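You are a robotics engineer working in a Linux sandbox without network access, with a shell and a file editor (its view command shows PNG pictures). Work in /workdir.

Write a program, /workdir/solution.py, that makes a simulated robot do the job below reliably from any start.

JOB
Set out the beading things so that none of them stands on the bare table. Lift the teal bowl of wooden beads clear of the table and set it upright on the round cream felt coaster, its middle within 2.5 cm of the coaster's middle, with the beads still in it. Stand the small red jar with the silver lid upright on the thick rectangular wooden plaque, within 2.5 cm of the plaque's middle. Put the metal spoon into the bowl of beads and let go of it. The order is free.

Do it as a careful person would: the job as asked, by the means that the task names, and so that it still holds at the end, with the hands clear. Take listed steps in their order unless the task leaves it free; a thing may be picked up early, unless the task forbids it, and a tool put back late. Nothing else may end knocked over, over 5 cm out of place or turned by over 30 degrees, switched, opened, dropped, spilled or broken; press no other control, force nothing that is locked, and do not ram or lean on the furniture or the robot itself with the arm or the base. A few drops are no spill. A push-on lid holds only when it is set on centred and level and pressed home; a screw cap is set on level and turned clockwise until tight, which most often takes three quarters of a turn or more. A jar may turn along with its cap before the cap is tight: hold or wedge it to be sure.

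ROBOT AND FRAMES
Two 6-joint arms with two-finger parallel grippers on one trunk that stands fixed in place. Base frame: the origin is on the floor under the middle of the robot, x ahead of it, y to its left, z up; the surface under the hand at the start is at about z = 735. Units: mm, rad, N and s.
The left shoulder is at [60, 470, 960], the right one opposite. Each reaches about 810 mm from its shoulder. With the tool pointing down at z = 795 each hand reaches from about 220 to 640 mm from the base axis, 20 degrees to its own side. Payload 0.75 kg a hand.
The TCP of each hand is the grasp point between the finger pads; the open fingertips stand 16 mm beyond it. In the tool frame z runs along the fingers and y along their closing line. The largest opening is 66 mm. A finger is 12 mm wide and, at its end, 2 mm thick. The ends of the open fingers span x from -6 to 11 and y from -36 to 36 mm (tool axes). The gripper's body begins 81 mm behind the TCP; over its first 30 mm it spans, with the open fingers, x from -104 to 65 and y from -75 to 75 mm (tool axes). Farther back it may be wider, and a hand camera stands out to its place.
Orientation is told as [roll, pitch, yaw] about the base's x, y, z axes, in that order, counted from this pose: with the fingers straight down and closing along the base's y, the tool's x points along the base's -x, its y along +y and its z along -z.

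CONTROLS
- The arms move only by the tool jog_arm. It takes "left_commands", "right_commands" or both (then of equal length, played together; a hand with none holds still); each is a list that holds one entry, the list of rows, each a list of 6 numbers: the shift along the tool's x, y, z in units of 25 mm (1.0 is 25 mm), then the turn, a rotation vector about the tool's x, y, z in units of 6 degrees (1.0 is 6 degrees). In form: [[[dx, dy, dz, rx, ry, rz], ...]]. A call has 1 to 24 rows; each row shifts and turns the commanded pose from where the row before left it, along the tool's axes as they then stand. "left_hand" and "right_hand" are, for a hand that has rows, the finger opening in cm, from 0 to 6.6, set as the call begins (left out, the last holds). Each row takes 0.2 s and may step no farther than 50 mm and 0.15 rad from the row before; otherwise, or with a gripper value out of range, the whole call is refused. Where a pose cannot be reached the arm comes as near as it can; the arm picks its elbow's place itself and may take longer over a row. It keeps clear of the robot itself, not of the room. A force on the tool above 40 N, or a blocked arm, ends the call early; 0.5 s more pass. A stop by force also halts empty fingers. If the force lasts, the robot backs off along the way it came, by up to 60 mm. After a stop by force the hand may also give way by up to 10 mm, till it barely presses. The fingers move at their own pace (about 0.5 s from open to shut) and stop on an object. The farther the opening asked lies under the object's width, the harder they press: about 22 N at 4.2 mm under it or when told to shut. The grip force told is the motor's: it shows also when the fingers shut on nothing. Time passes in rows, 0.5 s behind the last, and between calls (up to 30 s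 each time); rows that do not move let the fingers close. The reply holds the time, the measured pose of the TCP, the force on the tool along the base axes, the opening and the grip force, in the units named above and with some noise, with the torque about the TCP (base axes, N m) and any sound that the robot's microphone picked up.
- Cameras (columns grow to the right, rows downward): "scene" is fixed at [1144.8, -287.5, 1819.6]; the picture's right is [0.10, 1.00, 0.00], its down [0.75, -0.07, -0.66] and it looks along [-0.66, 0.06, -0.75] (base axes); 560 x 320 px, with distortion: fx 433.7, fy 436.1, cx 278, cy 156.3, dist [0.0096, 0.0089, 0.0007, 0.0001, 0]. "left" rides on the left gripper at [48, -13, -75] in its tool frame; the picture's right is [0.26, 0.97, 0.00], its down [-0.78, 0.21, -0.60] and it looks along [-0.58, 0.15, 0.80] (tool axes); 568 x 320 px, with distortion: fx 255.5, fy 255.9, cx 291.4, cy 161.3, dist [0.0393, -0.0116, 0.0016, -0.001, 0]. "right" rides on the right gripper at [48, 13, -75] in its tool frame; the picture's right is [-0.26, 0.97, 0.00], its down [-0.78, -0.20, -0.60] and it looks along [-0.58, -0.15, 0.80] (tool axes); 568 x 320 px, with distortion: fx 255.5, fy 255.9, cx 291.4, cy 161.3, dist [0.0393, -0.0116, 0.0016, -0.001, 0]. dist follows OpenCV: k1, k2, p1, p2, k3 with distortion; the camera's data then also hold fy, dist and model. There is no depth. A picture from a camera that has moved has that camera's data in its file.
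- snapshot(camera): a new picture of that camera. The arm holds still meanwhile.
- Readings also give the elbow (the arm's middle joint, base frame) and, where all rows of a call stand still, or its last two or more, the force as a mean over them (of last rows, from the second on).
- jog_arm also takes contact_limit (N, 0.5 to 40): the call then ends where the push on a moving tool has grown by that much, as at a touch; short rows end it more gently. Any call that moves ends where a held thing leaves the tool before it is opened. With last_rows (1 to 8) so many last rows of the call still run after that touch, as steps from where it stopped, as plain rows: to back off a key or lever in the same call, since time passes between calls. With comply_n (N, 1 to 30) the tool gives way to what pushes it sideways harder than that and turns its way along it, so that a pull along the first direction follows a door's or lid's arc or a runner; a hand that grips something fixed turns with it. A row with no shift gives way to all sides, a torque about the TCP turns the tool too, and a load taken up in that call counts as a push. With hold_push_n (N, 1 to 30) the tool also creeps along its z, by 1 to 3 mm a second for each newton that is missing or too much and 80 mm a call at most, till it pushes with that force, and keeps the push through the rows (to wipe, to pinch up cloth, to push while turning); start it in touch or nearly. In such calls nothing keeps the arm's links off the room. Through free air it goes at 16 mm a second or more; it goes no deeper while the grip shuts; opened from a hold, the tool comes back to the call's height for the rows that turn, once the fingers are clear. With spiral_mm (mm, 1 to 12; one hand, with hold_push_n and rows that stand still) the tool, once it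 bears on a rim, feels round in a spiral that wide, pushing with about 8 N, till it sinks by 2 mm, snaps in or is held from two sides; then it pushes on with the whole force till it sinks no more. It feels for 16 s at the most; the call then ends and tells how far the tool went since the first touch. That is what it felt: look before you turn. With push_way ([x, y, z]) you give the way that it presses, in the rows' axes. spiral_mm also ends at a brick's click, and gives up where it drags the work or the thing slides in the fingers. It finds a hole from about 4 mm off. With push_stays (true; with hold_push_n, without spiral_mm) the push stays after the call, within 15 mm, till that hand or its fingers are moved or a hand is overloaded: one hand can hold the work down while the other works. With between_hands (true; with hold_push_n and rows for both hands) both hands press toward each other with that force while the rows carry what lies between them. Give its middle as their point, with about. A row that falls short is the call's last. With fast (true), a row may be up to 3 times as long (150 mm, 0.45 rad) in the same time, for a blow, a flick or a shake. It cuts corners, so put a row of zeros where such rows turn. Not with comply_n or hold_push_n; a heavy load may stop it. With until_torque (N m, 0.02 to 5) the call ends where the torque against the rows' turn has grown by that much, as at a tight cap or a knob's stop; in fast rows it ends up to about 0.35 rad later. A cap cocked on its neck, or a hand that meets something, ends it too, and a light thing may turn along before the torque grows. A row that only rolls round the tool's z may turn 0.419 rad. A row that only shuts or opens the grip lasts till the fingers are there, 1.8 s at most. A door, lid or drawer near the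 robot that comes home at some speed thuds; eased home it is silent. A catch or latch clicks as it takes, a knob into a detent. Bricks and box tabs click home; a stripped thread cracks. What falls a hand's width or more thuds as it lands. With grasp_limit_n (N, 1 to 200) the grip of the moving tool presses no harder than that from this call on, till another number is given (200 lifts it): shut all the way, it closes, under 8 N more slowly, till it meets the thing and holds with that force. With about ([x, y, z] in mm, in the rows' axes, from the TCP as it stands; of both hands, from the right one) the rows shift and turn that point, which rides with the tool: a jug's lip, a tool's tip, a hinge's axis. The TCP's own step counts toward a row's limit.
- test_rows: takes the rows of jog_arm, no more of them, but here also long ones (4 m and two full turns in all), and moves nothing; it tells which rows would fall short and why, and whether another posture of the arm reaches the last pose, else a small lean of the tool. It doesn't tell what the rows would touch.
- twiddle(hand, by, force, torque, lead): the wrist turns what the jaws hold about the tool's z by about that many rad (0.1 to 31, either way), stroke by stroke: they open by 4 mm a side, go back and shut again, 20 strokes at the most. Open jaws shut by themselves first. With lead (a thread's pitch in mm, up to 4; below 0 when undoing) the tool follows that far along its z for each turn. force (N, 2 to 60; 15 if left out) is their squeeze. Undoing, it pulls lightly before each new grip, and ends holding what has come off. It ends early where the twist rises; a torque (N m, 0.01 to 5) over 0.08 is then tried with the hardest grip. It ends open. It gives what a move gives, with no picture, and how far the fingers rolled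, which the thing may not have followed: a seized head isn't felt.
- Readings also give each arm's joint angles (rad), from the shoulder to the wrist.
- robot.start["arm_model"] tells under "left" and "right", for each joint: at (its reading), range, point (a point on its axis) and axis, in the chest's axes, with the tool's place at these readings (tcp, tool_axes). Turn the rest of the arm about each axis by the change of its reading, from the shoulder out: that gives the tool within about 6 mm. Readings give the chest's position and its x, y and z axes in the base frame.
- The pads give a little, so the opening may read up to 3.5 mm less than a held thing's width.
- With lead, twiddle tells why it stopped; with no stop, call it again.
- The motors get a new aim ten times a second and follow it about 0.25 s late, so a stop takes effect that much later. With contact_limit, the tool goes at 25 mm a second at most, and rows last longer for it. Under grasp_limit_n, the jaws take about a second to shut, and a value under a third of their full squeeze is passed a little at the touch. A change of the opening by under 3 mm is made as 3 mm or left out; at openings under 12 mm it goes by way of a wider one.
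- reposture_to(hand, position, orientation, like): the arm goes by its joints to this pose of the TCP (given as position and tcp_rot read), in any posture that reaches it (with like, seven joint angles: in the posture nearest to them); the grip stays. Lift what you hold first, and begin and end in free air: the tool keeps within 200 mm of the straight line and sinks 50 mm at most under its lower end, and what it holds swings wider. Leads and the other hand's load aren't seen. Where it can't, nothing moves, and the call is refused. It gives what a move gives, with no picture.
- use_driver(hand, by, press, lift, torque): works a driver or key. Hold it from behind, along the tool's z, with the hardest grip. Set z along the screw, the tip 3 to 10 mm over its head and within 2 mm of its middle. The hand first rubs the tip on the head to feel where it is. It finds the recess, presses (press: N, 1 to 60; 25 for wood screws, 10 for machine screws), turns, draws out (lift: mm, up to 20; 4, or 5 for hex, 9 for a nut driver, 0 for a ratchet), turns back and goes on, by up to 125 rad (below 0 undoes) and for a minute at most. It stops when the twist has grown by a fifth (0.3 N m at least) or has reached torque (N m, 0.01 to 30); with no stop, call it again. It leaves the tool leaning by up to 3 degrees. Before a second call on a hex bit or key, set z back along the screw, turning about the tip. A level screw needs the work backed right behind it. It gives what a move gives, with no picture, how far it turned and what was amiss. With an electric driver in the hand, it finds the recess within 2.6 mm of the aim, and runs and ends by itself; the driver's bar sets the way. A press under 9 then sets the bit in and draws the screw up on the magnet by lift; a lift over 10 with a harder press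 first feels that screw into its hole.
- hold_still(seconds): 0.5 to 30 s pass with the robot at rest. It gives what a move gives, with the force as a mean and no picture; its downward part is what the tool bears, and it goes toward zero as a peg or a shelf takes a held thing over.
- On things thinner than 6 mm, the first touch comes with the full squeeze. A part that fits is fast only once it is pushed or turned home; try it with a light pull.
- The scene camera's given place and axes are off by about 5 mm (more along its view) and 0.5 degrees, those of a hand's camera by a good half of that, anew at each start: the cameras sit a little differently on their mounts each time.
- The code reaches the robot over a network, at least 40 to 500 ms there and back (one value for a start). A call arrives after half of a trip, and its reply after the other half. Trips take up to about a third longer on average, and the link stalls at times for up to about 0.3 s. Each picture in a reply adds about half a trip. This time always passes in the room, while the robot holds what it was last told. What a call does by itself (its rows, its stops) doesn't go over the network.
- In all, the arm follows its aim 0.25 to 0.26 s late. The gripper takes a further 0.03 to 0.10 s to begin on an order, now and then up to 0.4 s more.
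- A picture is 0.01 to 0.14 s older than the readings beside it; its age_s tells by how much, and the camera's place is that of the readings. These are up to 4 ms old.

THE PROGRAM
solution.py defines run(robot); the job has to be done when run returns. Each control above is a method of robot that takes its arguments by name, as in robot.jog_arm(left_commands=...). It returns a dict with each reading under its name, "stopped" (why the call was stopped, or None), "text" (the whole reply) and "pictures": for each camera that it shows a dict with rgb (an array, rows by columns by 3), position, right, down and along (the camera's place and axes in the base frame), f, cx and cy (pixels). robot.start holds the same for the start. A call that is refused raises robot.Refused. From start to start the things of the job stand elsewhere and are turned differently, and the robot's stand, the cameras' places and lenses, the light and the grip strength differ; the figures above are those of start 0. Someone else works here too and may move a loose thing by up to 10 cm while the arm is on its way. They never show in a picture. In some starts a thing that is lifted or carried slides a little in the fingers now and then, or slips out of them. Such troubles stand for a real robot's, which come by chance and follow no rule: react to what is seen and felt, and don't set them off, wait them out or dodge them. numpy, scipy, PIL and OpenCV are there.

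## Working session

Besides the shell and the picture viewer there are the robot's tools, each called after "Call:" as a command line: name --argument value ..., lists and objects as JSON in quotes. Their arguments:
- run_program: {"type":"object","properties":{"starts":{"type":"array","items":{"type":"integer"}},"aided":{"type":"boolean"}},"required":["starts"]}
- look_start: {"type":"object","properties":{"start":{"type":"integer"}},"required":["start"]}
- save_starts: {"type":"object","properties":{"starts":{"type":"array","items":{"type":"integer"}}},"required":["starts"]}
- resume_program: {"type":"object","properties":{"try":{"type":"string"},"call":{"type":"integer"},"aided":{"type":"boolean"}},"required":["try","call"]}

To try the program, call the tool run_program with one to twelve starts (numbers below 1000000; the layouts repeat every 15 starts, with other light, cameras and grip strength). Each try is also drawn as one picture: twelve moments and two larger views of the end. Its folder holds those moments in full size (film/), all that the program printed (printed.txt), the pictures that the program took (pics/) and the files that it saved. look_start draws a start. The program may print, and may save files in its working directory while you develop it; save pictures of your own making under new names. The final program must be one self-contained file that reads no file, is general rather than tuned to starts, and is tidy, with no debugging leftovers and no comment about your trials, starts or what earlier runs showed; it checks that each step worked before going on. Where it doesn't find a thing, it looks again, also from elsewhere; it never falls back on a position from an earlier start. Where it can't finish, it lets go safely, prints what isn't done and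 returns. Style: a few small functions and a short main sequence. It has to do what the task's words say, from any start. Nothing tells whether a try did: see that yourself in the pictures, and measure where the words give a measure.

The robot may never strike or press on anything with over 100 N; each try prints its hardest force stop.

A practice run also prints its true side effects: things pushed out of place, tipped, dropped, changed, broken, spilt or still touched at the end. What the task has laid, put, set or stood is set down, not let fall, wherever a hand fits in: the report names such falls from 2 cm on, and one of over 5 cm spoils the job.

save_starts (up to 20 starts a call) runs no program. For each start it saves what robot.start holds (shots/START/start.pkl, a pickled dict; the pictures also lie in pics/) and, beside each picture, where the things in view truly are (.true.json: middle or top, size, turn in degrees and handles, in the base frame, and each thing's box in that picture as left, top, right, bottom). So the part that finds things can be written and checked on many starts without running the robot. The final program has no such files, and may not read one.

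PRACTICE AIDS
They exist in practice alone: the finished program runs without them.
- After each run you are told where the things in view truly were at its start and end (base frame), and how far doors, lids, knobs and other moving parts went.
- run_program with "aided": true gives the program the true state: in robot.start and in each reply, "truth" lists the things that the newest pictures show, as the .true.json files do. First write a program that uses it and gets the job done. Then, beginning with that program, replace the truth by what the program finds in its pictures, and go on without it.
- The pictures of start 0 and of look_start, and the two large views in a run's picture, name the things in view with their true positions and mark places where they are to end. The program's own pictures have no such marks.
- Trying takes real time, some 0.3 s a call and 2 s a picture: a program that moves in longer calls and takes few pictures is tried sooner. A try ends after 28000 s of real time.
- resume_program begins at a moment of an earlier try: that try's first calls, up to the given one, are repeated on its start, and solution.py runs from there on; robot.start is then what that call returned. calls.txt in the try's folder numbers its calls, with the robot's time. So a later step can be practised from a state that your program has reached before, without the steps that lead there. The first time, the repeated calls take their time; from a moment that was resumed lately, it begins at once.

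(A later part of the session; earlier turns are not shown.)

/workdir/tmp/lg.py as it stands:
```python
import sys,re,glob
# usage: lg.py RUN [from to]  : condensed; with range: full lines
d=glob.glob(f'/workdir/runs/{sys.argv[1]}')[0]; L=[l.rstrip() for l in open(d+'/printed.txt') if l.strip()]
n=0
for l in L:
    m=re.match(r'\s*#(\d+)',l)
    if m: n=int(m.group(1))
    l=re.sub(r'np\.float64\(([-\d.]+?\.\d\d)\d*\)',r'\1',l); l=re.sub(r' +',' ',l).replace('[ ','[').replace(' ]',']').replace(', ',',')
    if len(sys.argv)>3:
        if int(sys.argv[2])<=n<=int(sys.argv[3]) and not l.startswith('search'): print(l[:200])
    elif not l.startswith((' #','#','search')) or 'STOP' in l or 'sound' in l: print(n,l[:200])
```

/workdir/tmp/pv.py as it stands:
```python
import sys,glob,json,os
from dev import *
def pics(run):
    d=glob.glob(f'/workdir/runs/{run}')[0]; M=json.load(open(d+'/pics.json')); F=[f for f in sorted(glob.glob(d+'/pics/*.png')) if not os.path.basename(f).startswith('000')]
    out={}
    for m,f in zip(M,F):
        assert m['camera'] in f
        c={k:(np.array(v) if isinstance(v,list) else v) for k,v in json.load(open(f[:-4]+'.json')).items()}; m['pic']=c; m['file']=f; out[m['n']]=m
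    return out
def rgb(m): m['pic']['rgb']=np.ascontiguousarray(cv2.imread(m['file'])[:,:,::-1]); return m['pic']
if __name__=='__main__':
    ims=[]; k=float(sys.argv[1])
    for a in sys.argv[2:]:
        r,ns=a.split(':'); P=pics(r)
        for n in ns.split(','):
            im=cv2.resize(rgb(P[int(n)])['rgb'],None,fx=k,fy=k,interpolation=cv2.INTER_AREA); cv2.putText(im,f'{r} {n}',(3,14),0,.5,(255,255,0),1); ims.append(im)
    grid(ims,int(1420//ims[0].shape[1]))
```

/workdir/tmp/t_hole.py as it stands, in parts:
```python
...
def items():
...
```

```bash
cd /workdir && python tmp/lg.py 014_start14 196 204 | cut -c1-150; python tmp/lg.py 014_start49 198 204| cut -c1-150; python tmp/lg.py 014_start5 300 309| cut -c1-230;  python tmp/lg.py 014_start5 346 351| cut -c1-150; python tmp/lg.py 014_start7 279 286| cut -c1-250; grep STOP runs/014_start5/printed.txt
```

```text
 #196 l t221.4 n1 [558.7,22.2,756.9] [0 -36 -41] F [-19.1,16.4,9.6] w 52.0 0.0
 #197 l t222.2 n1 [559.6,21.8,756.7] [0 -36 -40] F [-23.5,21.1,12.9] w 52.0 0.1
 #198 l t223.0 n1 [560.3,21.4,756.8] [0 -36 -40] F [-18.2,18.0,12.7] w 51.9 0.1
 #199 l t223.8 n1 [560.9,20.8,756.6] [0 -37 -40] F [-15.4,15.1,13.7] w 51.9 0.0
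 #200 l t224.6 n1 [561.4,20.3,756.5] [0 -37 -40] F [-17.1,15.6,13.2] w 51.9 0.1
lower [14.9 9. 9. 8.8 8.9 8.7 8.6] [9.6 12.9 12.7 13.7 13.2] 5.05 29
 #201 l t226.2 n4 [557.2,15.3,756.1] [0 -37 -40] F [-20.4,16.3,13.2] w 34.3 1.0
 #202 l t227.1 n1 [557.3,15.3,756.1] [0 -37 -40] F [-9.0,5.7,14.6] w 34.3 0.8
grasp spoon [559.18 22.45 747.94 0. -0.63 -0.7] [-1.88 -7.15 8.16 -0. -0.01 -0.]
 #203 l t228.7 n4 [551.2,6.7,755.2] [-1 -37 -41] F [-18.4,9.3,11.5] w 0.0 15.4 HELD spoon [-35. 98. 43.] tilt 18
Trying again: the spoon is not in the fingers
 #204 l t229.5 n1 [551.2,7.5,755.4] [0 -37 -41] F [-11.6,4.7,7.1] w 0.0 15.6 HELD spoon [-36. 97. 43.] tilt 18
 #198 l t266.6 n1 [531.2,97.7,756.2] [8 18 -130] F [-25.4,23.1,12.8] w 52.9 2.6
lower [16.1 8.7 7.4 3.1 2. 2. 1.8] [5.2 5.4 7. 10.5 12.8] 4.55 22
 #199 l t268.4 n4 [531.4,97.2,755.0] [8 18 -130] F [-9.4,6.6,11.1] w 34.8 1.5
 #200 l t269.4 n1 [531.5,97.1,755.0] [8 18 -130] F [-16.6,14.9,15.5] w 35.1 3.4
grasp spoon [530.85 98.22 750.07 0.14 0.31 -2.31] [0.65 -1.12 4.93 -0. 0.01 -0.01]
 #201 l t271.1 n4 [533.6,95.5,754.6] [9 18 -130] F [-3.2,1.7,11.8] w 26.2 33.4 HELD spoon [41. -5. 26.] tilt 5
 #202 l t272.9 n5 [524.8,103.0,769.5] [6 18 -131] F [-4.2,3.6,-8.2] w 6.8 32.9 HELD spoon [41. -4. 22.] tilt 77
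 #203 l t274.4 n4 [533.0,96.3,809.1] [9 18 -130] F [-2.9,3.5,-9.1] w 6.8 32.6 HELD spoon [41. -4. 22.] tilt 74
 #204 l t276.4 n4 [534.6,95.5,813.7] [10 18 -129] F [2.6,-3.1,-7.1] w 52.4 0.0
Trying again: the spoon is not in the fingers
 #300 r t353.0 n4 [372.9,-385.6,863.4] [23 6 -12] F [-0.1,-0.3,-6.0] w 65.6 0.0
 #301 r t356.9 n16 [327.3,-445.8,1068.3] [0 -25 19] F [1.7,-1.7,-8.2] w 65.6 0.1
#302 snap scene {'bowl': (395,-350,775,0),'coaster': (395,-351,741,0),'jar': (532,-278,784,0),'plaque': (537,-281,743,0),'spoon': (527,30,742,0)}
plan spoon right 9.5 [51.26 -1.7 13.7] [16. 27. 0. 274.22 60.] [300. -200. 735. 0.] off [-0.17 -1.14 0. 0.]
 #303 r t362.9 n16 [466.3,-276.4,990.0] [29 -5 -32] F [-11.8,-5.2,-2.4] w 65.6 0.1
 #304 r t366.8 n16 [506.9,-14.4,863.6] [14 32 -78] F [-18.2,-14.2,0.7] w 65.6 0.1
#305 snap scene {'bowl': (395,-350,775,0),'coaster': (395,-351,741,0),'jar': (532,-278,784,0),'plaque': (537,-281,743,0),'spoon': (527,30,742,0)}
#306 snap right
sight spoon [523.26 27.43 735. 4.75] 1.47 err [-3.7 -2.6] z 0.0 tyaw -85.0
 #307 r t370.1 n6 [508.7,11.4,807.7] [16 38 -78] F [-2.3,-3.4,5.3] w 65.6 0.1
#308 snap right
sight spoon [538.6 5.96 735. 4.77] 0.34 err [-39.4 28.] z 3.0 tyaw -85.0
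Trying again: the spoon is not where it should be
 #309 r t371.4 n1 [508.4,10.8,806.0] [16 38 -78] F [-4.0,-3.5,0.1] w 65.6 0.0
 #346 r t415.6 n1 [588.2,-72.8,766.0] [-18 -26 104] F [-2.8,-2.0,12.4] w 52.0 1.4
 #347 r t416.7 n1 [589.0,-72.9,765.9] [-18 -26 104] F [-19.8,-11.1,15.6] w 52.0 0.9
lower [12.8 10. 9.1 8.8 8.8 8.8 8.7] [7.4 9.4 12.5 12.4 15.6] 5.199999999999999 20
 #348 r t418.3 n4 [588.0,-72.9,762.6] [-18 -26 104] F [-24.7,-14.5,14.0] w 34.8 1.3
 #349 r t419.2 n1 [588.8,-72.7,763.1] [-18 -26 104] F [-27.0,-16.2,16.5] w 34.8 2.6
grasp spoon [587.61 -74.29 748.7 -0.28 -0.47 1.68] [1.19 1.59 14.4 -0.01 -0. -0.]
 #350 r t420.9 n4 [592.1,-73.3,762.6] [-19 -26 105] F [-2.1,-1.6,11.8] w 4.0 33.3 HELD spoon [-38. 7. 39.] tilt 39
 #351 r t422.7 n4 [597.4,-75.7,766.1] [-19 -26 104] F [-12.3,-7.3,10.5] w 51.2 0.1
Trying again: the spoon is not in the fingers
 #279 r t368.2 n1 [409.8,-246.0,751.1] [0 9 -72] F [-2.6,-1.5,5.8] w 32.0 0.0
 #280 r t369.1 n1 [409.9,-245.6,749.1] [0 9 -72] F [-2.6,-2.6,8.3] w 31.7 0.0
 #281 r t370.1 n1 [410.3,-245.5,749.0] [0 9 -72] F [-2.3,-3.4,13.5] w 31.0 0.0
lower [11.6 8.4 6. 2.9 0.3 -1.7 -1.8] [5.7 4.7 5.8 8.3 13.5] 5.4 22
 #282 r t371.7 n4 [412.2,-244.7,748.4] [1 9 -72] F [-4.7,-5.2,8.9] w 14.2 0.7
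 #283 r t372.7 n1 [412.5,-244.7,748.3] [1 9 -72] F [-7.4,-6.8,15.7] w 13.7 0.0
grasp spoon [408.98 -244.87 750.8 -0. 0.16 -1.26] [3.52 0.17 -2.5 0.01 0. -0.]
 #284 r t374.5 n4 [414.2,-244.2,748.5] [1 9 -72] F [-0.1,-2.3,14.4] w 5.6 21.1 HELD spoon [-12. 0. 5.] tilt 14
 #285 r t376.8 n5 [402.9,-247.1,780.8] [-2 9 -72] F [7.7,2.8,-0.6] w 0.0 16.4 HELD spoon [-12. -3. 38.] tilt 18 STOP stopped in row 5 (right hand): the held thing left the tool; the commanded pose is 
Trying again: stopped in row 5 (right hand): the held thing left the tool; the commanded pose is now the measured one
 #286 r t377.8 n1 [401.5,-247.8,780.6] [-2 9 -72] F [7.1,4.0,-7.7] w 0.0 16.5 HELD spoon [-12. -1. 37.] tilt 18
  #479 r t580.5 n4 [300.6, -198.1, 752.4] [ 0  0 82] F [2.9, 2.8, 0.2] w 13.2 0.0  STOP stopped in row 1 (right hand): the force on the tool passed its limit at 59 N (the readings are from after the stop); the commanded pose is now the measured one
```

```bash
cd /workdir && grep -E "snap scene|plan spoon|HELD spoon|grasp spoon|^lower" runs/014_start14/printed.txt | sed -E "s/\{'bowl.*'spoon'/{/" | tr -s ' ' | cut -c1-150 | sed -n '10,34p'; python tmp/lg.py 014_start14 168 196 | cut -c1-110; cd tmp; python - <<'E'
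from pv import *
P=pics('014_start14'); print([(n,m['camera'][0]) for n,m in P.items()])
E
```

```text
lower [ 3.2 -0.1 -1.7 -3.4 -5. -6.1 -7.1] [ 6.1 8.8 9.2 9.7 17.3] 3.1 23 
#163 snap scene {: (593, -9, 742, 0)}
plan spoon left 9.6 [53.4 -0. 12.94] [ 0. -36. 180. 139.7 135. ] [400. -50. 735. 0.] off [5.21 3.36 0. 0. ] 
#165 snap scene {: (593, -9, 742, 0)}
lower [14.9 9. 9. 8.8 8.9 8.7 8.6] [ 9.6 12.9 12.7 13.7 13.2] 5.05 29 
grasp spoon [559.18 22.45 747.94 0. -0.63 -0.7 ] [-1.88 -7.15 8.16 -0. -0.01 -0. ] 
 #203 l t228.7 n4 [551.2, 6.7, 755.2] [ -1 -37 -41] F [-18.4, 9.3, 11.5] w 0.0 15.4 HELD spoon [-35. 98. 43.] tilt 18 
 #204 l t229.5 n1 [551.2, 7.5, 755.4] [ 0 -37 -41] F [-11.6, 4.7, 7.1] w 0.0 15.6 HELD spoon [-36. 97. 43.] tilt 18 
 #205 l t230.3 n1 [551.4, 9.1, 755.3] [ 0 -37 -41] F [6.7, -13.9, 0.4] w 0.0 15.1 HELD spoon [-37. 96. 44.] tilt 18 
 #206 l t231.1 n1 [551.7, 12.0, 755.4] [ 0 -36 -41] F [17.1, -21.7, -4.2] w 0.0 15.3 HELD spoon [-38. 93. 45.] tilt 18 
 #207 l t232.0 n1 [551.6, 13.7, 755.4] [ 0 -36 -41] F [6.9, -11.7, -4.4] w 0.0 15.4 HELD spoon [-40. 92. 45.] tilt 18 
 #208 l t232.8 n1 [551.5, 15.7, 755.6] [ 0 -36 -40] F [3.1, -6.0, -6.4] w 0.0 15.2 HELD spoon [-41. 90. 46.] tilt 18 
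 #209 l t233.6 n1 [552.2, 16.9, 755.6] [ 0 -36 -41] F [15.6, -15.8, -9.3] w 0.0 16.0 HELD spoon [-41. 89. 46.] tilt 18 
 #210 l t234.4 n1 [553.2, 16.3, 759.3] [ 0 -36 -41] F [12.4, -11.0, -8.5] w 0.0 15.7 HELD spoon [-38. 89. 49.] tilt 18 
 #211 l t235.2 n1 [552.3, 13.3, 765.7] [ 0 -36 -41] F [4.9, -4.1, -9.2] w 0.0 15.9 HELD spoon [-32. 92. 53.] tilt 18 
 #212 l t236.1 n1 [553.4, 9.7, 774.1] [ 0 -37 -41] F [17.1, -15.5, -9.6] w 0.0 15.8 HELD spoon [-24. 94. 58.] tilt 18 
 #213 l t236.9 n1 [552.2, 8.4, 778.4] [ 0 -37 -41] F [7.2, -6.1, -8.9] w 0.0 15.6 HELD spoon [-22. 96. 62.] tilt 18 
 #214 l t237.8 n1 [552.6, 6.6, 790.2] [ 0 -38 -41] F [10.9, -10.8, -7.4] w 0.0 15.4 HELD spoon [-12. 97. 70.] tilt 18 
 #215 l t238.6 n1 [551.8, 6.4, 797.0] [ -1 -38 -41] F [20.2, -19.2, -9.2] w 0.0 15.6 HELD spoon [-8. 98. 75.] tilt 18 
 #216 l t239.4 n1 [550.7, 6.9, 802.3] [ -1 -38 -41] F [18.6, -17.1, -9.0] w 0.0 15.6 HELD spoon [-7. 99. 80.] tilt 18 
 #217 l t240.2 n1 [550.7, 7.1, 809.9] [ -1 -38 -41] F [16.8, -16.4, -8.1] w 0.0 15.7 HELD spoon [-2. 98. 86.] tilt 18 
 #218 l t241.0 n1 [549.7, 7.8, 814.8] [ -1 -37 -41] F [6.9, -7.4, -8.0] w 0.0 15.7 HELD spoon [-1. 98. 91.] tilt 18 
 #219 l t241.8 n1 [548.7, 8.5, 817.3] [ -1 -36 -41] F [-2.6, 3.1, -9.0] w 0.0 15.2 HELD spoon [-2. 99. 94.] tilt 18 
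 #220 l t242.7 n1 [550.0, 7.2, 826.4] [ -1 -37 -41] F [1.7, -0.7, -7.8] w 0.0 15.7 HELD spoon [ 6. 99. 100.] tilt 18 
 #221 l t243.5 n1 [551.0, 7.4, 832.3] [ 0 -37 -41] F [-2.5, 3.5, -8.9] w 0.0 15.2 HELD spoon [ 11. 98. 105.] tilt 18 
#168 snap left
sight spoon [599.94 -12.06 735. 2.44] 1.29 err [6.9 -3.1] z 0.0 tyaw 139.0
 #169 l t198.7 n4 [552.8,21.5,807.1] [0 -32 -39] F [-9.5,9.7,3.6] w 52.0 0.0
 #170 l t199.6 n1 [557.5,20.1,798.4] [0 -35 -40] F [12.7,-11.3,-0.1] w 52.0 0.0
 #171 l t200.4 n1 [558.7,23.9,794.5] [0 -35 -41] F [15.8,-15.6,-5.2] w 52.0 0.1
 #172 l t201.2 n1 [558.7,24.6,800.4] [0 -36 -40] F [20.5,-17.5,-7.3] w 52.0 0.1
 #173 l t202.0 n1 [558.8,24.7,800.7] [0 -36 -40] F [2.3,-0.7,-5.6] w 52.0 0.1
 #174 l t202.8 n1 [559.5,22.6,802.3] [0 -36 -41] F [5.4,-4.0,-2.3] w 52.0 0.0
 #175 l t203.6 n1 [560.4,21.2,803.1] [0 -37 -40] F [9.5,-7.6,-1.6] w 52.0 0.2
 #176 l t204.4 n1 [560.4,21.0,802.5] [0 -37 -40] F [3.6,-3.3,-1.9] w 52.0 0.0
 #177 l t205.2 n1 [559.7,21.7,801.9] [0 -37 -40] F [-0.6,0.2,-1.4] w 52.0 0.0
 #178 l t206.1 n1 [559.0,20.7,801.8] [0 -37 -40] F [-2.5,1.9,1.1] w 52.0 0.1
 #179 l t206.9 n1 [559.1,20.9,801.8] [0 -37 -40] F [-3.9,2.9,2.6] w 52.0 0.1
 #180 l t207.8 n1 [559.1,22.4,801.2] [0 -36 -41] F [-16.8,15.4,2.8] w 52.0 0.1
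 #181 l t208.6 n1 [559.0,22.8,798.2] [0 -36 -40] F [-18.2,16.6,4.3] w 52.0 0.0
 #182 l t209.4 n1 [558.9,23.0,795.3] [0 -36 -40] F [-12.8,11.7,4.8] w 52.0 0.1
 #183 l t210.3 n1 [558.8,22.7,792.2] [0 -36 -40] F [-19.2,16.6,3.6] w 52.0 0.0
 #184 l t211.1 n1 [559.2,23.0,789.0] [0 -36 -40] F [-19.6,18.0,5.1] w 52.0 0.0
 #185 l t211.9 n1 [559.6,22.7,785.9] [0 -36 -40] F [-20.7,16.4,4.7] w 52.0 0.0
 #186 l t212.7 n1 [559.6,22.6,782.4] [0 -36 -40] F [-18.6,17.0,5.6] w 52.0 0.0
 #187 l t213.5 n1 [562.3,21.6,783.2] [0 -36 -40] F [-3.9,4.3,5.0] w 52.0 0.1
 #188 l t214.3 n1 [561.7,20.9,781.1] [0 -37 -40] F [-1.6,3.7,3.5] w 52.0 0.1
 #189 l t215.4 n1 [560.0,21.1,777.9] [0 -36 -41] F [-6.2,5.4,4.4] w 52.0 0.0
 #190 l t216.3 n1 [559.3,21.8,775.3] [0 -36 -40] F [-9.8,9.1,3.1] w 52.0 0.0
 #191 l t217.1 n1 [557.6,23.7,767.2] [0 -35 -40] F [-18.6,17.5,4.7] w 52.0 0.0
 #192 l t218.1 n1 [559.4,22.0,768.2] [0 -36 -40] F [-0.4,0.6,4.1] w 52.0 0.0
 #193 l t218.9 n1 [559.4,23.1,764.5] [0 -36 -40] F [-9.1,8.4,6.3] w 52.0 0.1
 #194 l t219.7 n1 [558.6,21.9,762.8] [0 -36 -40] F [-6.8,4.6,6.2] w 52.0 0.1
 #195 l t220.5 n1 [558.0,22.6,756.9] [0 -36 -41] F [-16.6,14.3,6.5] w 52.0 0.1
 #196 l t221.4 n1 [558.7,22.2,756.9] [0 -36 -41] F [-19.1,16.4,9.6] w 52.0 0.0
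[(5, 's'), (7, 'r'), (9, 's'), (10, 'r'), (13, 'r'), (41, 's'), (74, 'r'), (76, 's'), (78, 'r'), (81, 's'), (82, 'r'), (84, 'r'), (122, 's'), (160, 'r'), (163, 's'), (165, 's'), (166, 'l'), (168, 'l'), (226, 's'), (228, 's'), (229, 'l'), (231, 'l'), (277, 's'), (278, 's'), (280, 's'), (281, 'l'), (283, 'l'), (328, 's'), (329, 's'), (330, 's'), (331, 's'), (332, 's'), (333, 's'), (334, 's'), (335, 's')]
```

```bash
cd /workdir/tmp; python pv.py 0.83 014_start26:157,162,170,181,189,203
```

```text
(no output)
```

View /workdir/tmp/m.png

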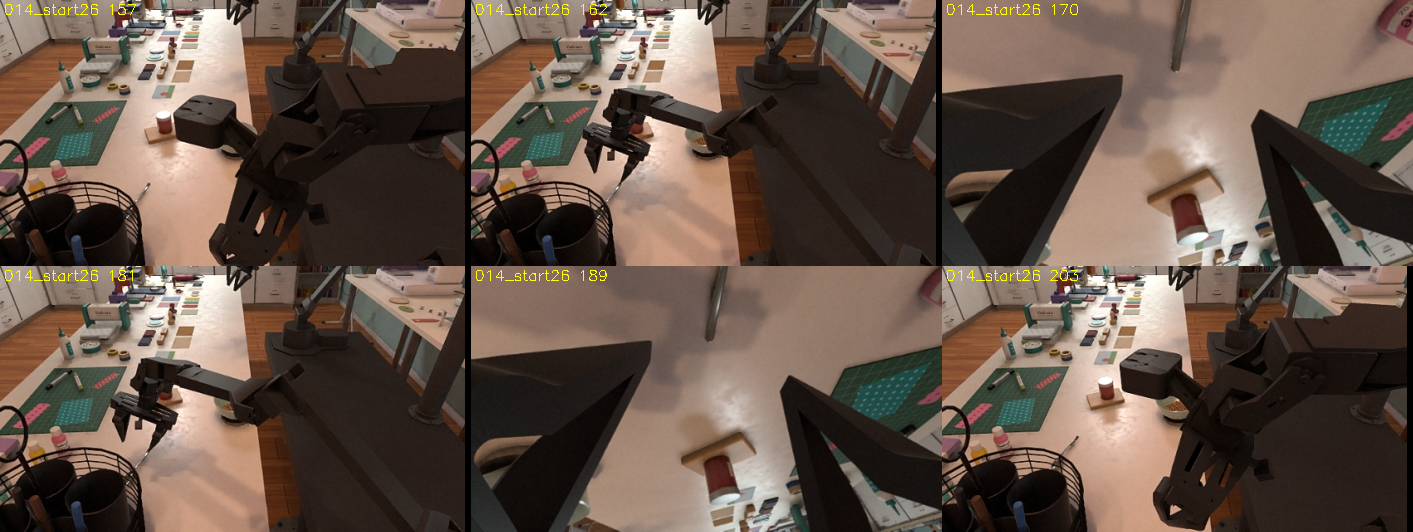

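```bash
cd /workdir && wc -l dev/*.py solution.py && cat dev/p0_head.py dev/p1_vision.py
```

```text
    7 dev/build.py
   28 dev/p0_head.py
  221 dev/p1_vision.py
  226 dev/p2_plan.py
  371 dev/p3_job.py
   64 dev/p9_dev.py
  910 solution.py
 1827 total
"""Set out the beading things: jar on the plaque, bowl on the coaster, spoon in the bowl.

Units are mm and rad, in the base frame.
A hand pose is (x, y, z, roll, pitch, yaw): straight down, then pitched, rolled and yawed.
A thing's place is (x, y, z, yaw) of the middle of its foot.
"""
from collections import namedtuple
from contextlib import suppress
from copy import copy

import cv2
import numpy as np
from scipy.spatial.transform import Rotation

TABLE = 735.0
SHOULDER = {"left": np.array([60.0, 470.0, 960.0]), "right": np.array([60.0, -470.0, 960.0])}
rad = np.radians


def wrap(angle):
    return (angle + np.pi) % (2 * np.pi) - np.pi


def apart(a, b):
    """Level distance between two places or poses."""
    return float(np.hypot(a[0] - b[0], a[1] - b[1]))


# ---------------------------------------------------------------- seeing

def ring(radius, z, count=24, start=0.0, end=360.0):
    angles = rad(start + (end - start) * (np.arange(count) + 0.5) / count)
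    return np.c_[radius * np.cos(angles), radius * np.sin(angles), np.full(count, z)]


def disc(radius, z):
    return np.vstack([ring(radius, z, 12), ring(0.6 * radius, z, 8), ring(0.2 * radius, z, 3)])


def line(a, b, count=8):
    return np.linspace(a, b, count)


def frame(x, y, z):
    corners = [(x, y, z), (-x, y, z), (-x, -y, z), (x, -y, z), (x, y, z)]
    return [line(a, b, 10)[1:-1] for a, b in zip(corners, corners[1:])]


def mirrored(points):
    return [points, points * [1, -1, 1]]


# A thing's look in its own axes. period: the turn that brings it back to itself (0: round, x toward the camera);
# mark: a cue that has to show near its middle, and the height of that; outlines with their weight;
# patches: (cue, points, weight); least: the score that counts as seen.
Look = namedtuple("Look", "period mark outlines weight patches least")
STEM = line((18, 0, 8), (-66, 0, 6), 16)
ROUND_SPOON = np.vstack([*mirrored(STEM + [0, 13, 0]), ring(1, 1, 10, -130, 130) * [34, 23, 8] + [46, 0, 0],
                         line((-78, 0, 5), (-90, 0, 5), 5)])
LOOKS = {
    "bowl": Look(0, ("wood", 22), [ring(69, 56, 40, 80, 280), ring(67, 56, 24, -80, 80)], 0.8,
                 [("wood", disc(24, 22), 0.3), ("wood", ring(58, 50), -0.3), ("teal", ring(62, 53), 0.3),
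                  ("teal", ring(78, 56, 16, 90, 270), -0.2)], 0.7),
    "coaster": Look(0, ("pink", 12), [ring(50, 12, 40)], 0.8,
                    [("pink", disc(22, 12), 0.5), ("pink", ring(44, 12), -0.5), ("thin", ring(42, 12), -0.3),
                     ("plain", ring(44, 12), 0.1)], 0.65),
    "jar": Look(0, ("red", 45), [ring(26, 66, 32), ring(26, 55, 8, -70, 70), ring(24.5, 0, 8, -70, 70),
                                 *mirrored(line((0, 25, 4), (0, 25, 30), 4))], 0.9,
                [("red", np.vstack([ring(24, z, 7, -65, 65) for z in (8, 25, 42, 49)]), 0.4),
                 ("red", disc(18, 66), -0.15), ("red", ring(38, 0, 9, -70, 70), -0.3),
                 ("plain", ring(38, 0, 9, -70, 70), 0.1)], 0.6),
    "plaque": Look(np.pi, ("tan", 16), frame(59, 41.5, 16), 0.8,
                   [("tan", np.vstack([disc(20, 16), *frame(50, 33, 16)]), 0.4),
                    ("wood", np.vstack(frame(76, 58, 8)), -0.3), ("plain", np.vstack(frame(76, 58, 8)), 0.2)], 0.9),
    "spoon": Look(2 * np.pi, ("thin", 8), [ring(1, 1, 20, -150, 150) * [24, 14, 10] + [46, 0, 0],
                                           *mirrored(line((18, 2.2, 8), (-66, 4.2, 6), 16))], 0.6,
                  [("thin", STEM, 0.4), ("metal", disc(1, 1) * [20, 11, 7] + [46, 0, 0], 0.4),
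                   ("thin", ROUND_SPOON, -0.8), ("plain", ROUND_SPOON, 0.3)], 1.0),
    "caddy": Look(0, None, [ring(156, 157, 48, 70, 290)], 0.8,
                  [("dark", ring(155, 157, 48, 70, 290), 0.4), ("dark", ring(170, 157, 40, 70, 290), -0.4),
                   ("thin", ring(144, 157, 40, 70, 290), 0.2), ("thin", ring(173, 157, 40, 70, 290), -0.2),
                   ("dark", np.vstack([disc(100, 130), disc(110, 30)]), 0.2),
                   ("dark", ring(190, 10, 12, -70, 70), -0.2)], 0.6),
}


def ramp(values, low, high):
    return np.clip((values - low) / (high - low), 0, 1)


def blur(image, sigma):
    return cv2.GaussianBlur(image, (0, 0), sigma)


def square(size):
    return np.ones((int(size) | 1,) * 2, np.uint8)


def sample(image, pixels):
    return cv2.remap(image, pixels, None, cv2.INTER_LINEAR)


class View:
    """One picture, turned into maps of colour cues (relative to the table's colour) and of edge directions."""

    def __init__(self, picture, fingertips=None):
        self.camera, self.fingertips = picture, fingertips
        self.pixel = (picture["position"][2] - TABLE) / picture["f"] * 1.25
        logs = np.log(blur(picture["rgb"].astype(np.float32), 0.7) + 8)
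        light = logs.mean(2)
        r, g, b = np.moveaxis(logs - np.median(logs[light > np.percentile(light, 75)], 0), 2, 0)
        red, blue, light = r - g, b - g, (r + g + b) / 3
        self.hidden = hidden = self.big_dark_things(light < -1.35)
        shade = cv2.morphologyEx(light, cv2.MORPH_BLACKHAT, square(36 / self.pixel))
        fine = square(max(5, 14 / self.pixel))
        thin = cv2.morphologyEx(light, cv2.MORPH_CLOSE, fine) - cv2.morphologyEx(light, cv2.MORPH_OPEN, fine)
        cues = {
            "wood": ramp(-blue, 0.1, 0.24) * ramp(red, 0.0, 0.1) * ramp(red, 0.5, 0.38),
            "tan": ramp(red - blue, 0.05, 0.4) * ramp(-blue, 0.02, 0.1) * ramp(light, -1.1, -0.8),
            "teal": ramp(-red, 0.0, 0.12),
            "red": ramp(red, 0.06, 0.3) * ramp(blue, -0.28, -0.16) * ramp(light, -0.1, -0.4),
            "pink": ramp(red, 0.1, 0.22) * ramp(abs(blue), 0.25, 0.15) * ramp(light, -0.9, -0.6),
            "plain": ramp(abs(red), 0.25, 0.15) * ramp(abs(blue), 0.3, 0.2) * ramp(light, -1.1, -0.8),
            "metal": ramp(shade, 0.15, 0.6) * ramp(np.hypot(red, blue), 0.45, 0.3),
            "thin": ramp(thin, 0.06, 0.35),
        }
        self.cues = {name: blur((cue * ~hidden).astype(np.float32), 0.6) for name, cue in cues.items()}
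        self.cues["dark"] = blur(ramp(-light, 0.4, 1.0), 0.6)
        dx, dy = (cv2.Sobel(logs, -1, *order, scale=1 / 8) for order in ((1, 0), (0, 1)))
        xx, yy, xy = ((a * b).mean(2) for a, b in ((dx, dx), (dy, dy), (dx, dy)))
        gain = (~hidden | (fingertips is None)) / (xx + yy + 0.025 ** 2)
        self.edges = blur(np.dstack([yy - xx, -2 * xy]) * gain[..., None], 1.0)

    @staticmethod
    def big_dark_things(dark):
        """The robot's own parts and the caddy, which hide what lies behind them."""
        solid = cv2.morphologyEx(dark.astype(np.uint8), cv2.MORPH_OPEN, square(5))
        _, labels, stats, _ = cv2.connectedComponentsWithStats(solid)
        big = (stats[:, cv2.CC_STAT_AREA] > 2000)[labels] & (solid > 0)
        return cv2.dilate(big.astype(np.uint8), square(7)) > 0

    def blanked(self, cylinders):
        """The view without what the upright cylinders (place, radius, height) cover."""
        keep = np.ones(self.hidden.shape, np.float32)
        for place, radius, height in cylinders:
            points = self.project(np.vstack([ring(0.85 * radius, 0), ring(radius + 5, height)]) + place[:3])
            cv2.fillConvexPoly(keep, cv2.convexHull(points.astype(np.int32)), 0)
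        view = copy(self)
        view.edges, view.cues = self.edges * keep[..., None], {name: cue * keep for name, cue in self.cues.items()}
        return view

    def project(self, points):
        camera = self.camera
        x, y, z = np.moveaxis((points - camera["position"]) @ np.array(
            [camera["right"], camera["down"], camera["along"]]).T, -1, 0)
        x, y = (np.clip(v / np.maximum(z, 1), -1.6, 1.6) for v in (x, y))
        k1, k2, p1, p2, k3 = camera.get("dist", (0,) * 5)
        r = x * x + y * y
        gain = 1 + r * (k1 + r * (k2 + r * k3))
        u = camera["cx"] + camera["f"] * (x * gain + 2 * p1 * x * y + p2 * (r + 2 * x * x))
        v = camera["cy"] + camera.get("fy", camera["f"]) * (y * gain + p1 * (r + 2 * y * y) + 2 * p2 * x * y)
        return np.stack([u, v], -1).astype(np.float32)

    def pixels(self, look, points, fits):
        """Where the points show for each fit (x, y, z, yaw, and the hand's unknown lean about x and y)."""
        toward = self.camera["position"][:2] - fits[:, :2]
        yaw = fits[:, 3:4] if look.period else np.arctan2(toward[:, 1:], toward[:, :1])
        x, y, z = points.T
        world = fits[:, None, :3] + np.stack([x * np.cos(yaw) - y * np.sin(yaw), x * np.sin(yaw) + y * np.cos(yaw),
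                                              z + 0 * yaw], -1)
        if self.fingertips is not None:
            world += np.cross((fits[:, [4, 5, 5]] * [1, 1, 0])[:, None], world - self.fingertips)
        return self.project(world)

    def match(self, look, fits):
        """How well the picture shows the look at each fit."""
        along = []
        for outline in look.outlines:
            pixels = self.pixels(look, outline, fits)
            du, dv = np.moveaxis(np.gradient(pixels, axis=1), -1, 0)
            way = np.stack([du * du - dv * dv, 2 * du * dv], -1) / (du * du + dv * dv + 1e-6)[..., None]
            along.append((sample(self.edges, pixels) * way).sum(-1))
        score = look.weight * np.hstack(along).mean(1)
        for cue, points, weight in look.patches:
            score += weight * sample(self.cues[cue], self.pixels(look, points, fits)).mean(1)
        return score

    def find(self, look, spots, z, yaws=None):
        """The best place of the look at or near the spots (x, y), and its score."""
        if look.mark:
            cue, height = look.mark
            marks = cv2.dilate(self.cues[cue], square(24 / self.pixel))
            parts = np.array_split(np.c_[spots, np.full(len(spots), z + height)], len(spots) // 9000 + 1)
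            spots = spots[np.hstack([sample(marks, self.project(part[None]))[0] for part in parts]) > 0.2]
        fits = np.c_[spots, np.full(len(spots), z), np.zeros((len(spots), 3))]
        if yaws is None:
            yaws = np.arange(0, look.period, rad(9)) if look.period else [0.0]
        fits = np.vstack([fits + [0, 0, 0, yaw, 0, 0] for yaw in yaws])
        if not len(fits):
            return None, 0.0
        scores = np.concatenate([self.match(look, part) for part in np.array_split(fits, len(fits) // 4000 + 1)])
        found = []
        for _ in range(4):
            best = fits[scores.argmax()]
            found.append(self.refine(look, best))
            scores[(np.hypot(*(fits - best)[:, :2].T) < 12) & (abs(wrap(fits[:, 3] - best[3])) < 1)] = -9
        return max(found, key=lambda result: result[1])

    def near(self, name, place, reach):
        """The thing's best place within reach of an expected one, and its score."""
        look = LOOKS[name]
        yaws = place[3] + rad(np.arange(-15, 16, 5)) if look.period else None
        found, score = self.find(look, grid(place, reach, reach, 3), place[2], yaws)
        return (None if found is None else np.r_[found[:2], place[2], found[3] if look.period else place[3]]), score

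    def refine(self, look, fit):
        """Shrinking random search round a fit. A hand camera's height and lean are only roughly known."""
        doubt = np.array([4.0, 0.05, 0.05]) * (self.fingertips is not None)
        spread = np.array([4, 4, doubt[0], 0.07, *doubt[1:] * 0.6])
        random, prior = np.random.default_rng(0), fit[[2, 4, 5]]
        for _ in range(14):
            fits = fit + spread * random.normal(size=(200, 6))
            scores = self.match(look, fits) - 0.012 * (((fits[:, [2, 4, 5]] - prior) / (doubt + 1e-9)) ** 2).sum(1)
            elite = fits[np.argsort(-scores)[:12]]
            fit, spread = elite.mean(0), 0.5 * spread + 0.6 * elite.std(0)
        return fit[:4], float(scores.max())

    def covered_beads(self, bowl):
        """The area (mm2) of the heap of beads that something covers, in the strip between the open fingers."""
        spots = grid(bowl, 52, 52, 1)
        pixels = self.project(np.c_[spots, np.full(len(spots), bowl[2] + 22)]).reshape(105, 105, 2)
        inside = (np.hypot(*(spots - bowl[:2]).T).reshape(105, 105) < 52) & (abs(pixels[..., 0] - self.camera["cx"]) < 60)
        beads = (inside & (sample(self.cues["wood"], pixels) > 0.3)).astype(np.uint8)
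        corners = cv2.findNonZero(cv2.morphologyEx(beads, cv2.MORPH_OPEN, square(5)))
        if corners is None:
            return 0
        heap = cv2.erode(cv2.fillConvexPoly(0 * beads, cv2.convexHull(corners), 1), square(7))
        cover = heap * (1 - beads) * (1 - sample(self.hidden.astype(np.uint8), pixels))
        return int(cv2.morphologyEx(cover, cv2.MORPH_OPEN, square(3)).sum())


def grid(centre, half_x, half_y, step):
    x, y = np.meshgrid(np.arange(-half_x, half_x + 1, step), np.arange(-half_y, half_y + 1, step))
    return np.c_[x.ravel(), y.ravel()] + centre[:2]


WORKTOP = grid(np.array([480.0, 0.0]), 260, 560, 4)
```

```bash
cd /workdir && cat dev/p2_plan.py
```

```text
# ---------------------------------------------------------------- planning

# Upright cylinders (radius, height) that enclose each thing. "handle" is the spoon's end on the bowl's rim.
BULK = {
    "jar": [(27, 66)], "bowl": [(70, 56)], "coaster": [(50, 12)], "plaque": [(72, 16)], "spoon": [(70, 14)],
    "handle": [(28, 82)], "caddy": [(160, 162), (145, 225), (50, 385)],
}
# Balls (x, y, z, radius) that enclose the hand, in tool axes.
FINGERS = [(0, s * y, z, r) for s in (-1, 1) for y, z, r in ((30, -5, 10), (40, -35, 17), (50, -65, 22))]
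BODY = ([(x, y, -101, 22) for x in (-15, 15) for y in (-55, 0, 55)]
        + [(48, 0, -90, 27), (-50, 0, -105, 32), (-80, 0, -110, 32), (0, 0, -150, 42), (0, 0, -200, 48)])


def tool_axes(poses):
    angles = np.asarray(poses, float)[..., [5, 3, 4]]
    turn = Rotation.from_euler("ZXY", angles.reshape(-1, 3)).as_matrix()
    return turn.reshape(angles.shape[:-1] + (3, 3)) * [-1, 1, -1]


def shifted(poses, shift):
    return poses + np.concatenate([shift, np.zeros_like(shift)], -1)


def raised(poses, height):
    return shifted(poses, np.array([0.0, 0.0, height]))


def backed(poses, distance):
    """The poses drawn back along the fingers."""
    return shifted(poses, -distance * tool_axes(poses)[..., 2])


def viewpoint(poses, place, height):
    """The poses raised, and turned about the wrist so that the hand's camera has the thing at the place in view."""
    wrist = backed(raised(poses, height), 200)
    x, y, z = np.moveaxis(place[:3] + [0, 0, 20] - wrist[..., :3], -1, 0)
    cos, sin = np.cos(poses[..., 5]), np.sin(poses[..., 5])
    wrist[..., 3] = np.arctan2(y * cos - x * sin, -z)
    wrist[..., 4] = rad(7) - np.arctan2(x * cos + y * sin, np.hypot(y * cos - x * sin, z))
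    aimed = backed(wrist, -200)
    aimed[..., 2] = poses[..., 2] + height
    return aimed


# A hand pose in a thing's own axes, a handicap against choosing it, the fingers' opening and the range of widths held.
Grip = namedtuple("Grip", "pose handicap opening held")


def spoon_grips(stations, most_roll, opening, held):
    """Grips along the lying spoon. When the hand is rolled, its lower finger is set nearer, to get under the spoon."""
    return [Grip(backed(np.array([x, 8 * roll * np.cos(yaw), 0, roll, pitch, yaw]), 16),
                 25 * roll ** 2 + 4 * pitch ** 2 + abs(x + 18) / 25 + yaw / 6, opening, held)
            for x in stations for roll in rad(np.arange(-most_roll, most_roll + 1, 8))
            for pitch in rad(np.arange(-54, 55, 9)) for yaw in (0, np.pi)]


# How each thing is handled. spare: further grips that only serve to set it aside;
# rest: its (x, y, z, tip) on its base; balls: its bulk in its own axes.
Handling = namedtuple("Handling", "base grips spare rest balls")
HANDLING = {
    "jar": Handling(
        "plaque",
        [Grip(backed(np.array([0, 0, 55, 0, pitch, 0]), -15), 8 * (pitch + 0.2) ** 2, 66, (42, 56))
         for pitch in rad(np.arange(-45, 1, 7.5))], [],
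        (0, 0, 16, 0), [(0, 0, 22, 30), (0, 0, 45, 30)]),
    "bowl": Handling(
        "coaster",
        [Grip(np.array([0, -s * 64, 43, s * rad(16), pitch, 0]), 12 * pitch ** 2, 50, (1.5, 9))
         for s in (-1, 1) for pitch in rad([-24, -12, 0, 12, 24])], [],
        (0, 0, 12, 0), [(42 * np.cos(a), 42 * np.sin(a), 32, 32) for a in rad(np.arange(0, 360, 45))]),
    "spoon": Handling(
        "bowl", spoon_grips((-28, -18, -8, 2), 40, 32, (0.8, 12)), spoon_grips((44,), 16, 52, (15, 33)),
        (-25, 0, 38, rad(22)), [(x, 0, 10, 14) for x in (-58, -20, 20, 56)]),
}
YAWS = rad(np.arange(0, 360, 15))
INFEASIBLE = 1000.0
RANDOM = np.random.default_rng(0)
CARRY, HOVER = 54.0, 38.0  # heights of a load over the table and over its goal
NEAR, FAR = 58.0, 110.0  # how far the hand is raised to look
Plan = namedtuple("Plan", "cost name side grip pick_yaw put_yaw spot")


def free_spots(name, places):
    """Places in the middle of the table that are well away from the other things."""
    spots = np.array([(x, y, TABLE, 0) for x, y in grid(np.array([400.0, 0.0]), 100, 350, 50)])
    return spots[clearance(spots[:, None, :3], 85, without(places, name)) > 0]


def holding(place, yaws, grips, rest=(0, 0, 0, 0)):
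    """Hand poses [yaw, grip] that hold a thing at a place, or at its rest on a base at that place."""
    grips = np.array(grips, float).reshape(-1, 6)
    turn = Rotation.from_euler("z", np.reshape(yaws, (-1, 1))).as_matrix()
    tip = Rotation.from_euler("y", rest[3]).as_matrix()
    points = place[:3] + np.einsum("nij,gj->ngi", turn, grips[:, :3] @ tip.T + rest[:3])
    axes = (turn @ tip)[:, None] @ tool_axes(grips) * [-1, 1, -1]
    angles = Rotation.from_matrix(axes.reshape(-1, 3, 3)).as_euler("ZXY")[:, [1, 2, 0]]
    return np.concatenate([points, angles.reshape(points.shape)], -1)


def posture(side, poses, axes):
    """Elbow, wrist and the slack to each of the arm's limits (below zero: beyond it)."""
    fingers = axes[..., 2]
    wrist = poses[..., :3] - 200 * fingers
    arm = wrist - SHOULDER[side]
    out, rise = np.hypot(arm[..., 0], arm[..., 1]), arm[..., 2]
    span = np.hypot(out, rise)
    slope = np.arctan2(rise, out) + np.arccos(np.clip((306 ** 2 + span ** 2 - 300 ** 2) / (612 * span), -1, 1))
    elbow = SHOULDER[side] + 306 * np.dstack([np.cos(slope) * arm[..., 0] / out, np.cos(slope) * arm[..., 1] / out,
                                              np.sin(slope)]).reshape(wrist.shape)
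    forearm = (wrist - elbow) / np.linalg.norm(wrist - elbow, axis=-1, keepdims=True)
    hinge = np.cross(forearm, fingers)
    level = (hinge[..., 1] * arm[..., 0] - hinge[..., 0] * arm[..., 1]) / out
    bend = np.arctan2(level, (forearm * fingers).sum(-1))
    spin = np.arctan2((hinge * axes[..., 0]).sum(-1), (hinge * axes[..., 1]).sum(-1))
    reach = np.where(rise < 46, 302 + np.sqrt(np.maximum(300 ** 2 - (rise - 46) ** 2, 0)),
                     np.sqrt(np.maximum(604 ** 2 - rise ** 2, 0)))
    slack = [(reach - out - 13) / 9, (reach - out - 13) / 14, (out - 150) / 25, (bend - 0.25) / 0.12, (2.1 - bend) / 0.1,
             np.minimum((2.9 - abs(spin)) / 0.12, 4.5 - abs(spin))]
    return elbow, wrist, slack


def clearance(centres, radii, places, floor=False):
    """Least gap between balls [..., ball] and the things, the robot's platform and maybe the table."""
    x, y, z = np.moveaxis(centres, -1, 0)
    gaps = [np.hypot(np.maximum(x - 160, 0), np.maximum(z - 833, 0))]
    if floor:
        gaps.append(z - TABLE)
    for name, place in places.items():
        off = np.hypot(x - place[0], y - place[1])
        gaps += [np.hypot(np.maximum(off - r, 0), np.maximum(z - place[2] - h, 0)) for r, h in BULK[name]]
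    return (np.min(gaps, axis=0) - radii).min(-1)


def strain(side, poses, places, touched=(), load=()):
    """Cost of each pose: it grows near the arm's limits and near things that are not to be touched."""
    axes = tool_axes(poses)
    elbow, wrist, slack = posture(side, poses, axes)
    others = {name: place for name, place in places.items() if name not in touched}
    for balls, things, floor in ((FINGERS + list(load), others, False), (BODY, places, True)):
        balls = np.array(balls, float)
        centres = poses[..., None, :3] + np.einsum("...ij,bj->...bi", axes, balls[:, :3])
        slack.append((clearance(centres, balls[:, 3], things, floor) - 4) / 14)
    slack.append((clearance(np.linspace(elbow, wrist, 5, axis=-2), 45, places) - 4) / 20)
    least = np.min(slack, axis=0)
    return 5 * np.exp(-np.maximum(slack, 0)).sum(0) + (least < 0) * INFEASIBLE * (1 - least)


def load_balls(plan):
    """The held thing's bulk in tool axes."""
    pose = plan.grip.pose
    return [(*(tool_axes(pose).T @ (ball[:3] - pose[:3])), ball[3]) for ball in HANDLING[plan.name].balls]


def without(places, *names):
    return {name: place for name, place in places.items() if name not in names}


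def pick_costs(side, name, grips, places):
    """The yaws at which the thing can be taken, and the cost [yaw, grip] of that."""
    yaws = places[name][3:] if name == "spoon" else YAWS
    poses = holding(places[name], yaws, grips)
    stages = np.array([poses, raised(poses, NEAR), *(viewpoint(poses, places[name], d) for d in (NEAR, FAR))])
    return yaws, strain(side, stages, places, touched=(name, "coaster", "plaque")).max(0)


def put_costs(side, name, grips, places, spot=None):
    """The cost [yaw, grip] of setting the thing on its base, or at a spot on the table."""
    base = HANDLING[name].base
    place, rest = (places[base], HANDLING[name].rest) if spot is None else (spot, (0, 0, 0, 0))
    poses = holding(place, YAWS, grips, rest)
    stages = np.array([poses, raised(poses, NEAR), viewpoint(poses, place, NEAR)])
    costs = strain(side, stages, without(places, name, "handle"), touched=(base,) * (spot is None)).max(0)
    if base == "bowl" and spot is None:  # fingers that lean far would meet its rim
        costs += 2 * INFEASIBLE * (np.hypot(1.4 * poses[..., 3], poses[..., 4]) > rad(43))
    return costs


def choose(name, places, spots=(None,), whim=0.0):
    """The cheapest way to bring the thing to its base, or to one of the spots. A whim varies the choice."""
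    grips = HANDLING[name].grips + HANDLING[name].spare * (spots[0] is not None)
    poses, plans = np.array([grip.pose for grip in grips]), []
    for side in SHOULDER:
        yaws, picks = pick_costs(side, name, poses, places)
        picks += [grip.handicap for grip in grips] + whim * RANDOM.random(picks.shape)
        fit = np.argsort(picks.min(0))[:120 // len(spots) + 8]
        for spot in spots:
            puts = put_costs(side, name, poses[fit], places, spot)
            costs = picks.min(0)[fit] + puts.min(0)
            best = costs.argmin()
            further = 0 if spot is None else apart(spot, places.get(HANDLING[name].base, spot)) / 100
            plans.append(Plan(costs[best] + further, name, side, grips[fit[best]], yaws[picks[:, fit[best]].argmin()],
                              YAWS[puts[:, best].argmin()], spot))
    return min(plans, key=lambda plan: plan.cost)


def polar(side, pose, order="XYZ"):
    """A pose as seen from the shoulder: bearing, distance, height and three angles."""
    x, y = pose[:2] - SHOULDER[side][:2]
    bearing = np.arctan2(y, x)
    turn = Rotation.from_euler("ZXY", [pose[5] - bearing, pose[3], pose[4]])
    return np.r_[bearing, np.hypot(x, y), pose[2], turn.as_euler(order)]


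def between(side, start, goal, count, detour=(0, 0, 0), keep_level=False):
    """Poses from start to goal that swing round the shoulder, with a detour in bearing, distance and height."""
    order, share = "ZXY" if keep_level else "XYZ", np.linspace(0, 1, count + 1)[:, None]
    path = (1 - share) * polar(side, start, order) + share * polar(side, goal, order)
    bearing, distance, z = (path[:, :3] + np.minimum(1, 4 * np.minimum(share, 1 - share)) * detour).T
    yaw, roll, pitch = Rotation.from_euler(order, path[:, 3:]).as_euler("ZXY").T
    x, y = SHOULDER[side][:2]
    return np.c_[x + distance * np.cos(bearing), y + distance * np.sin(bearing), z, roll, pitch, yaw + bearing]


def route(side, start, goal, places, load=None):
    """The easiest free path. A load, given by its plan, is kept low, so that it cannot fall far."""
    detours = np.array([(swing, out, up) for swing in (0, -0.25, 0.25) for out in (0, -50, 50, -100, 100, -160)
                        for up in (0, 20, 45, 90, 140)])
    keep_level = load is not None and load.name != "spoon"
    paths = np.array([between(side, start, goal, 16, detour, keep_level) for detour in detours])
    if load:
        costs = strain(side, paths[:, 1:-1], without(places, load.name, "handle"), load=load_balls(load))
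    else:
        costs = strain(side, paths[:, 1:-1], places)
    fuss = abs(detours - [0, 0, 0 if load else 20]) @ [6, 0.015, 0.15 if load else 0.01]
    return paths[(costs.max(1) + costs.mean(1) + fuss).argmin()]
```

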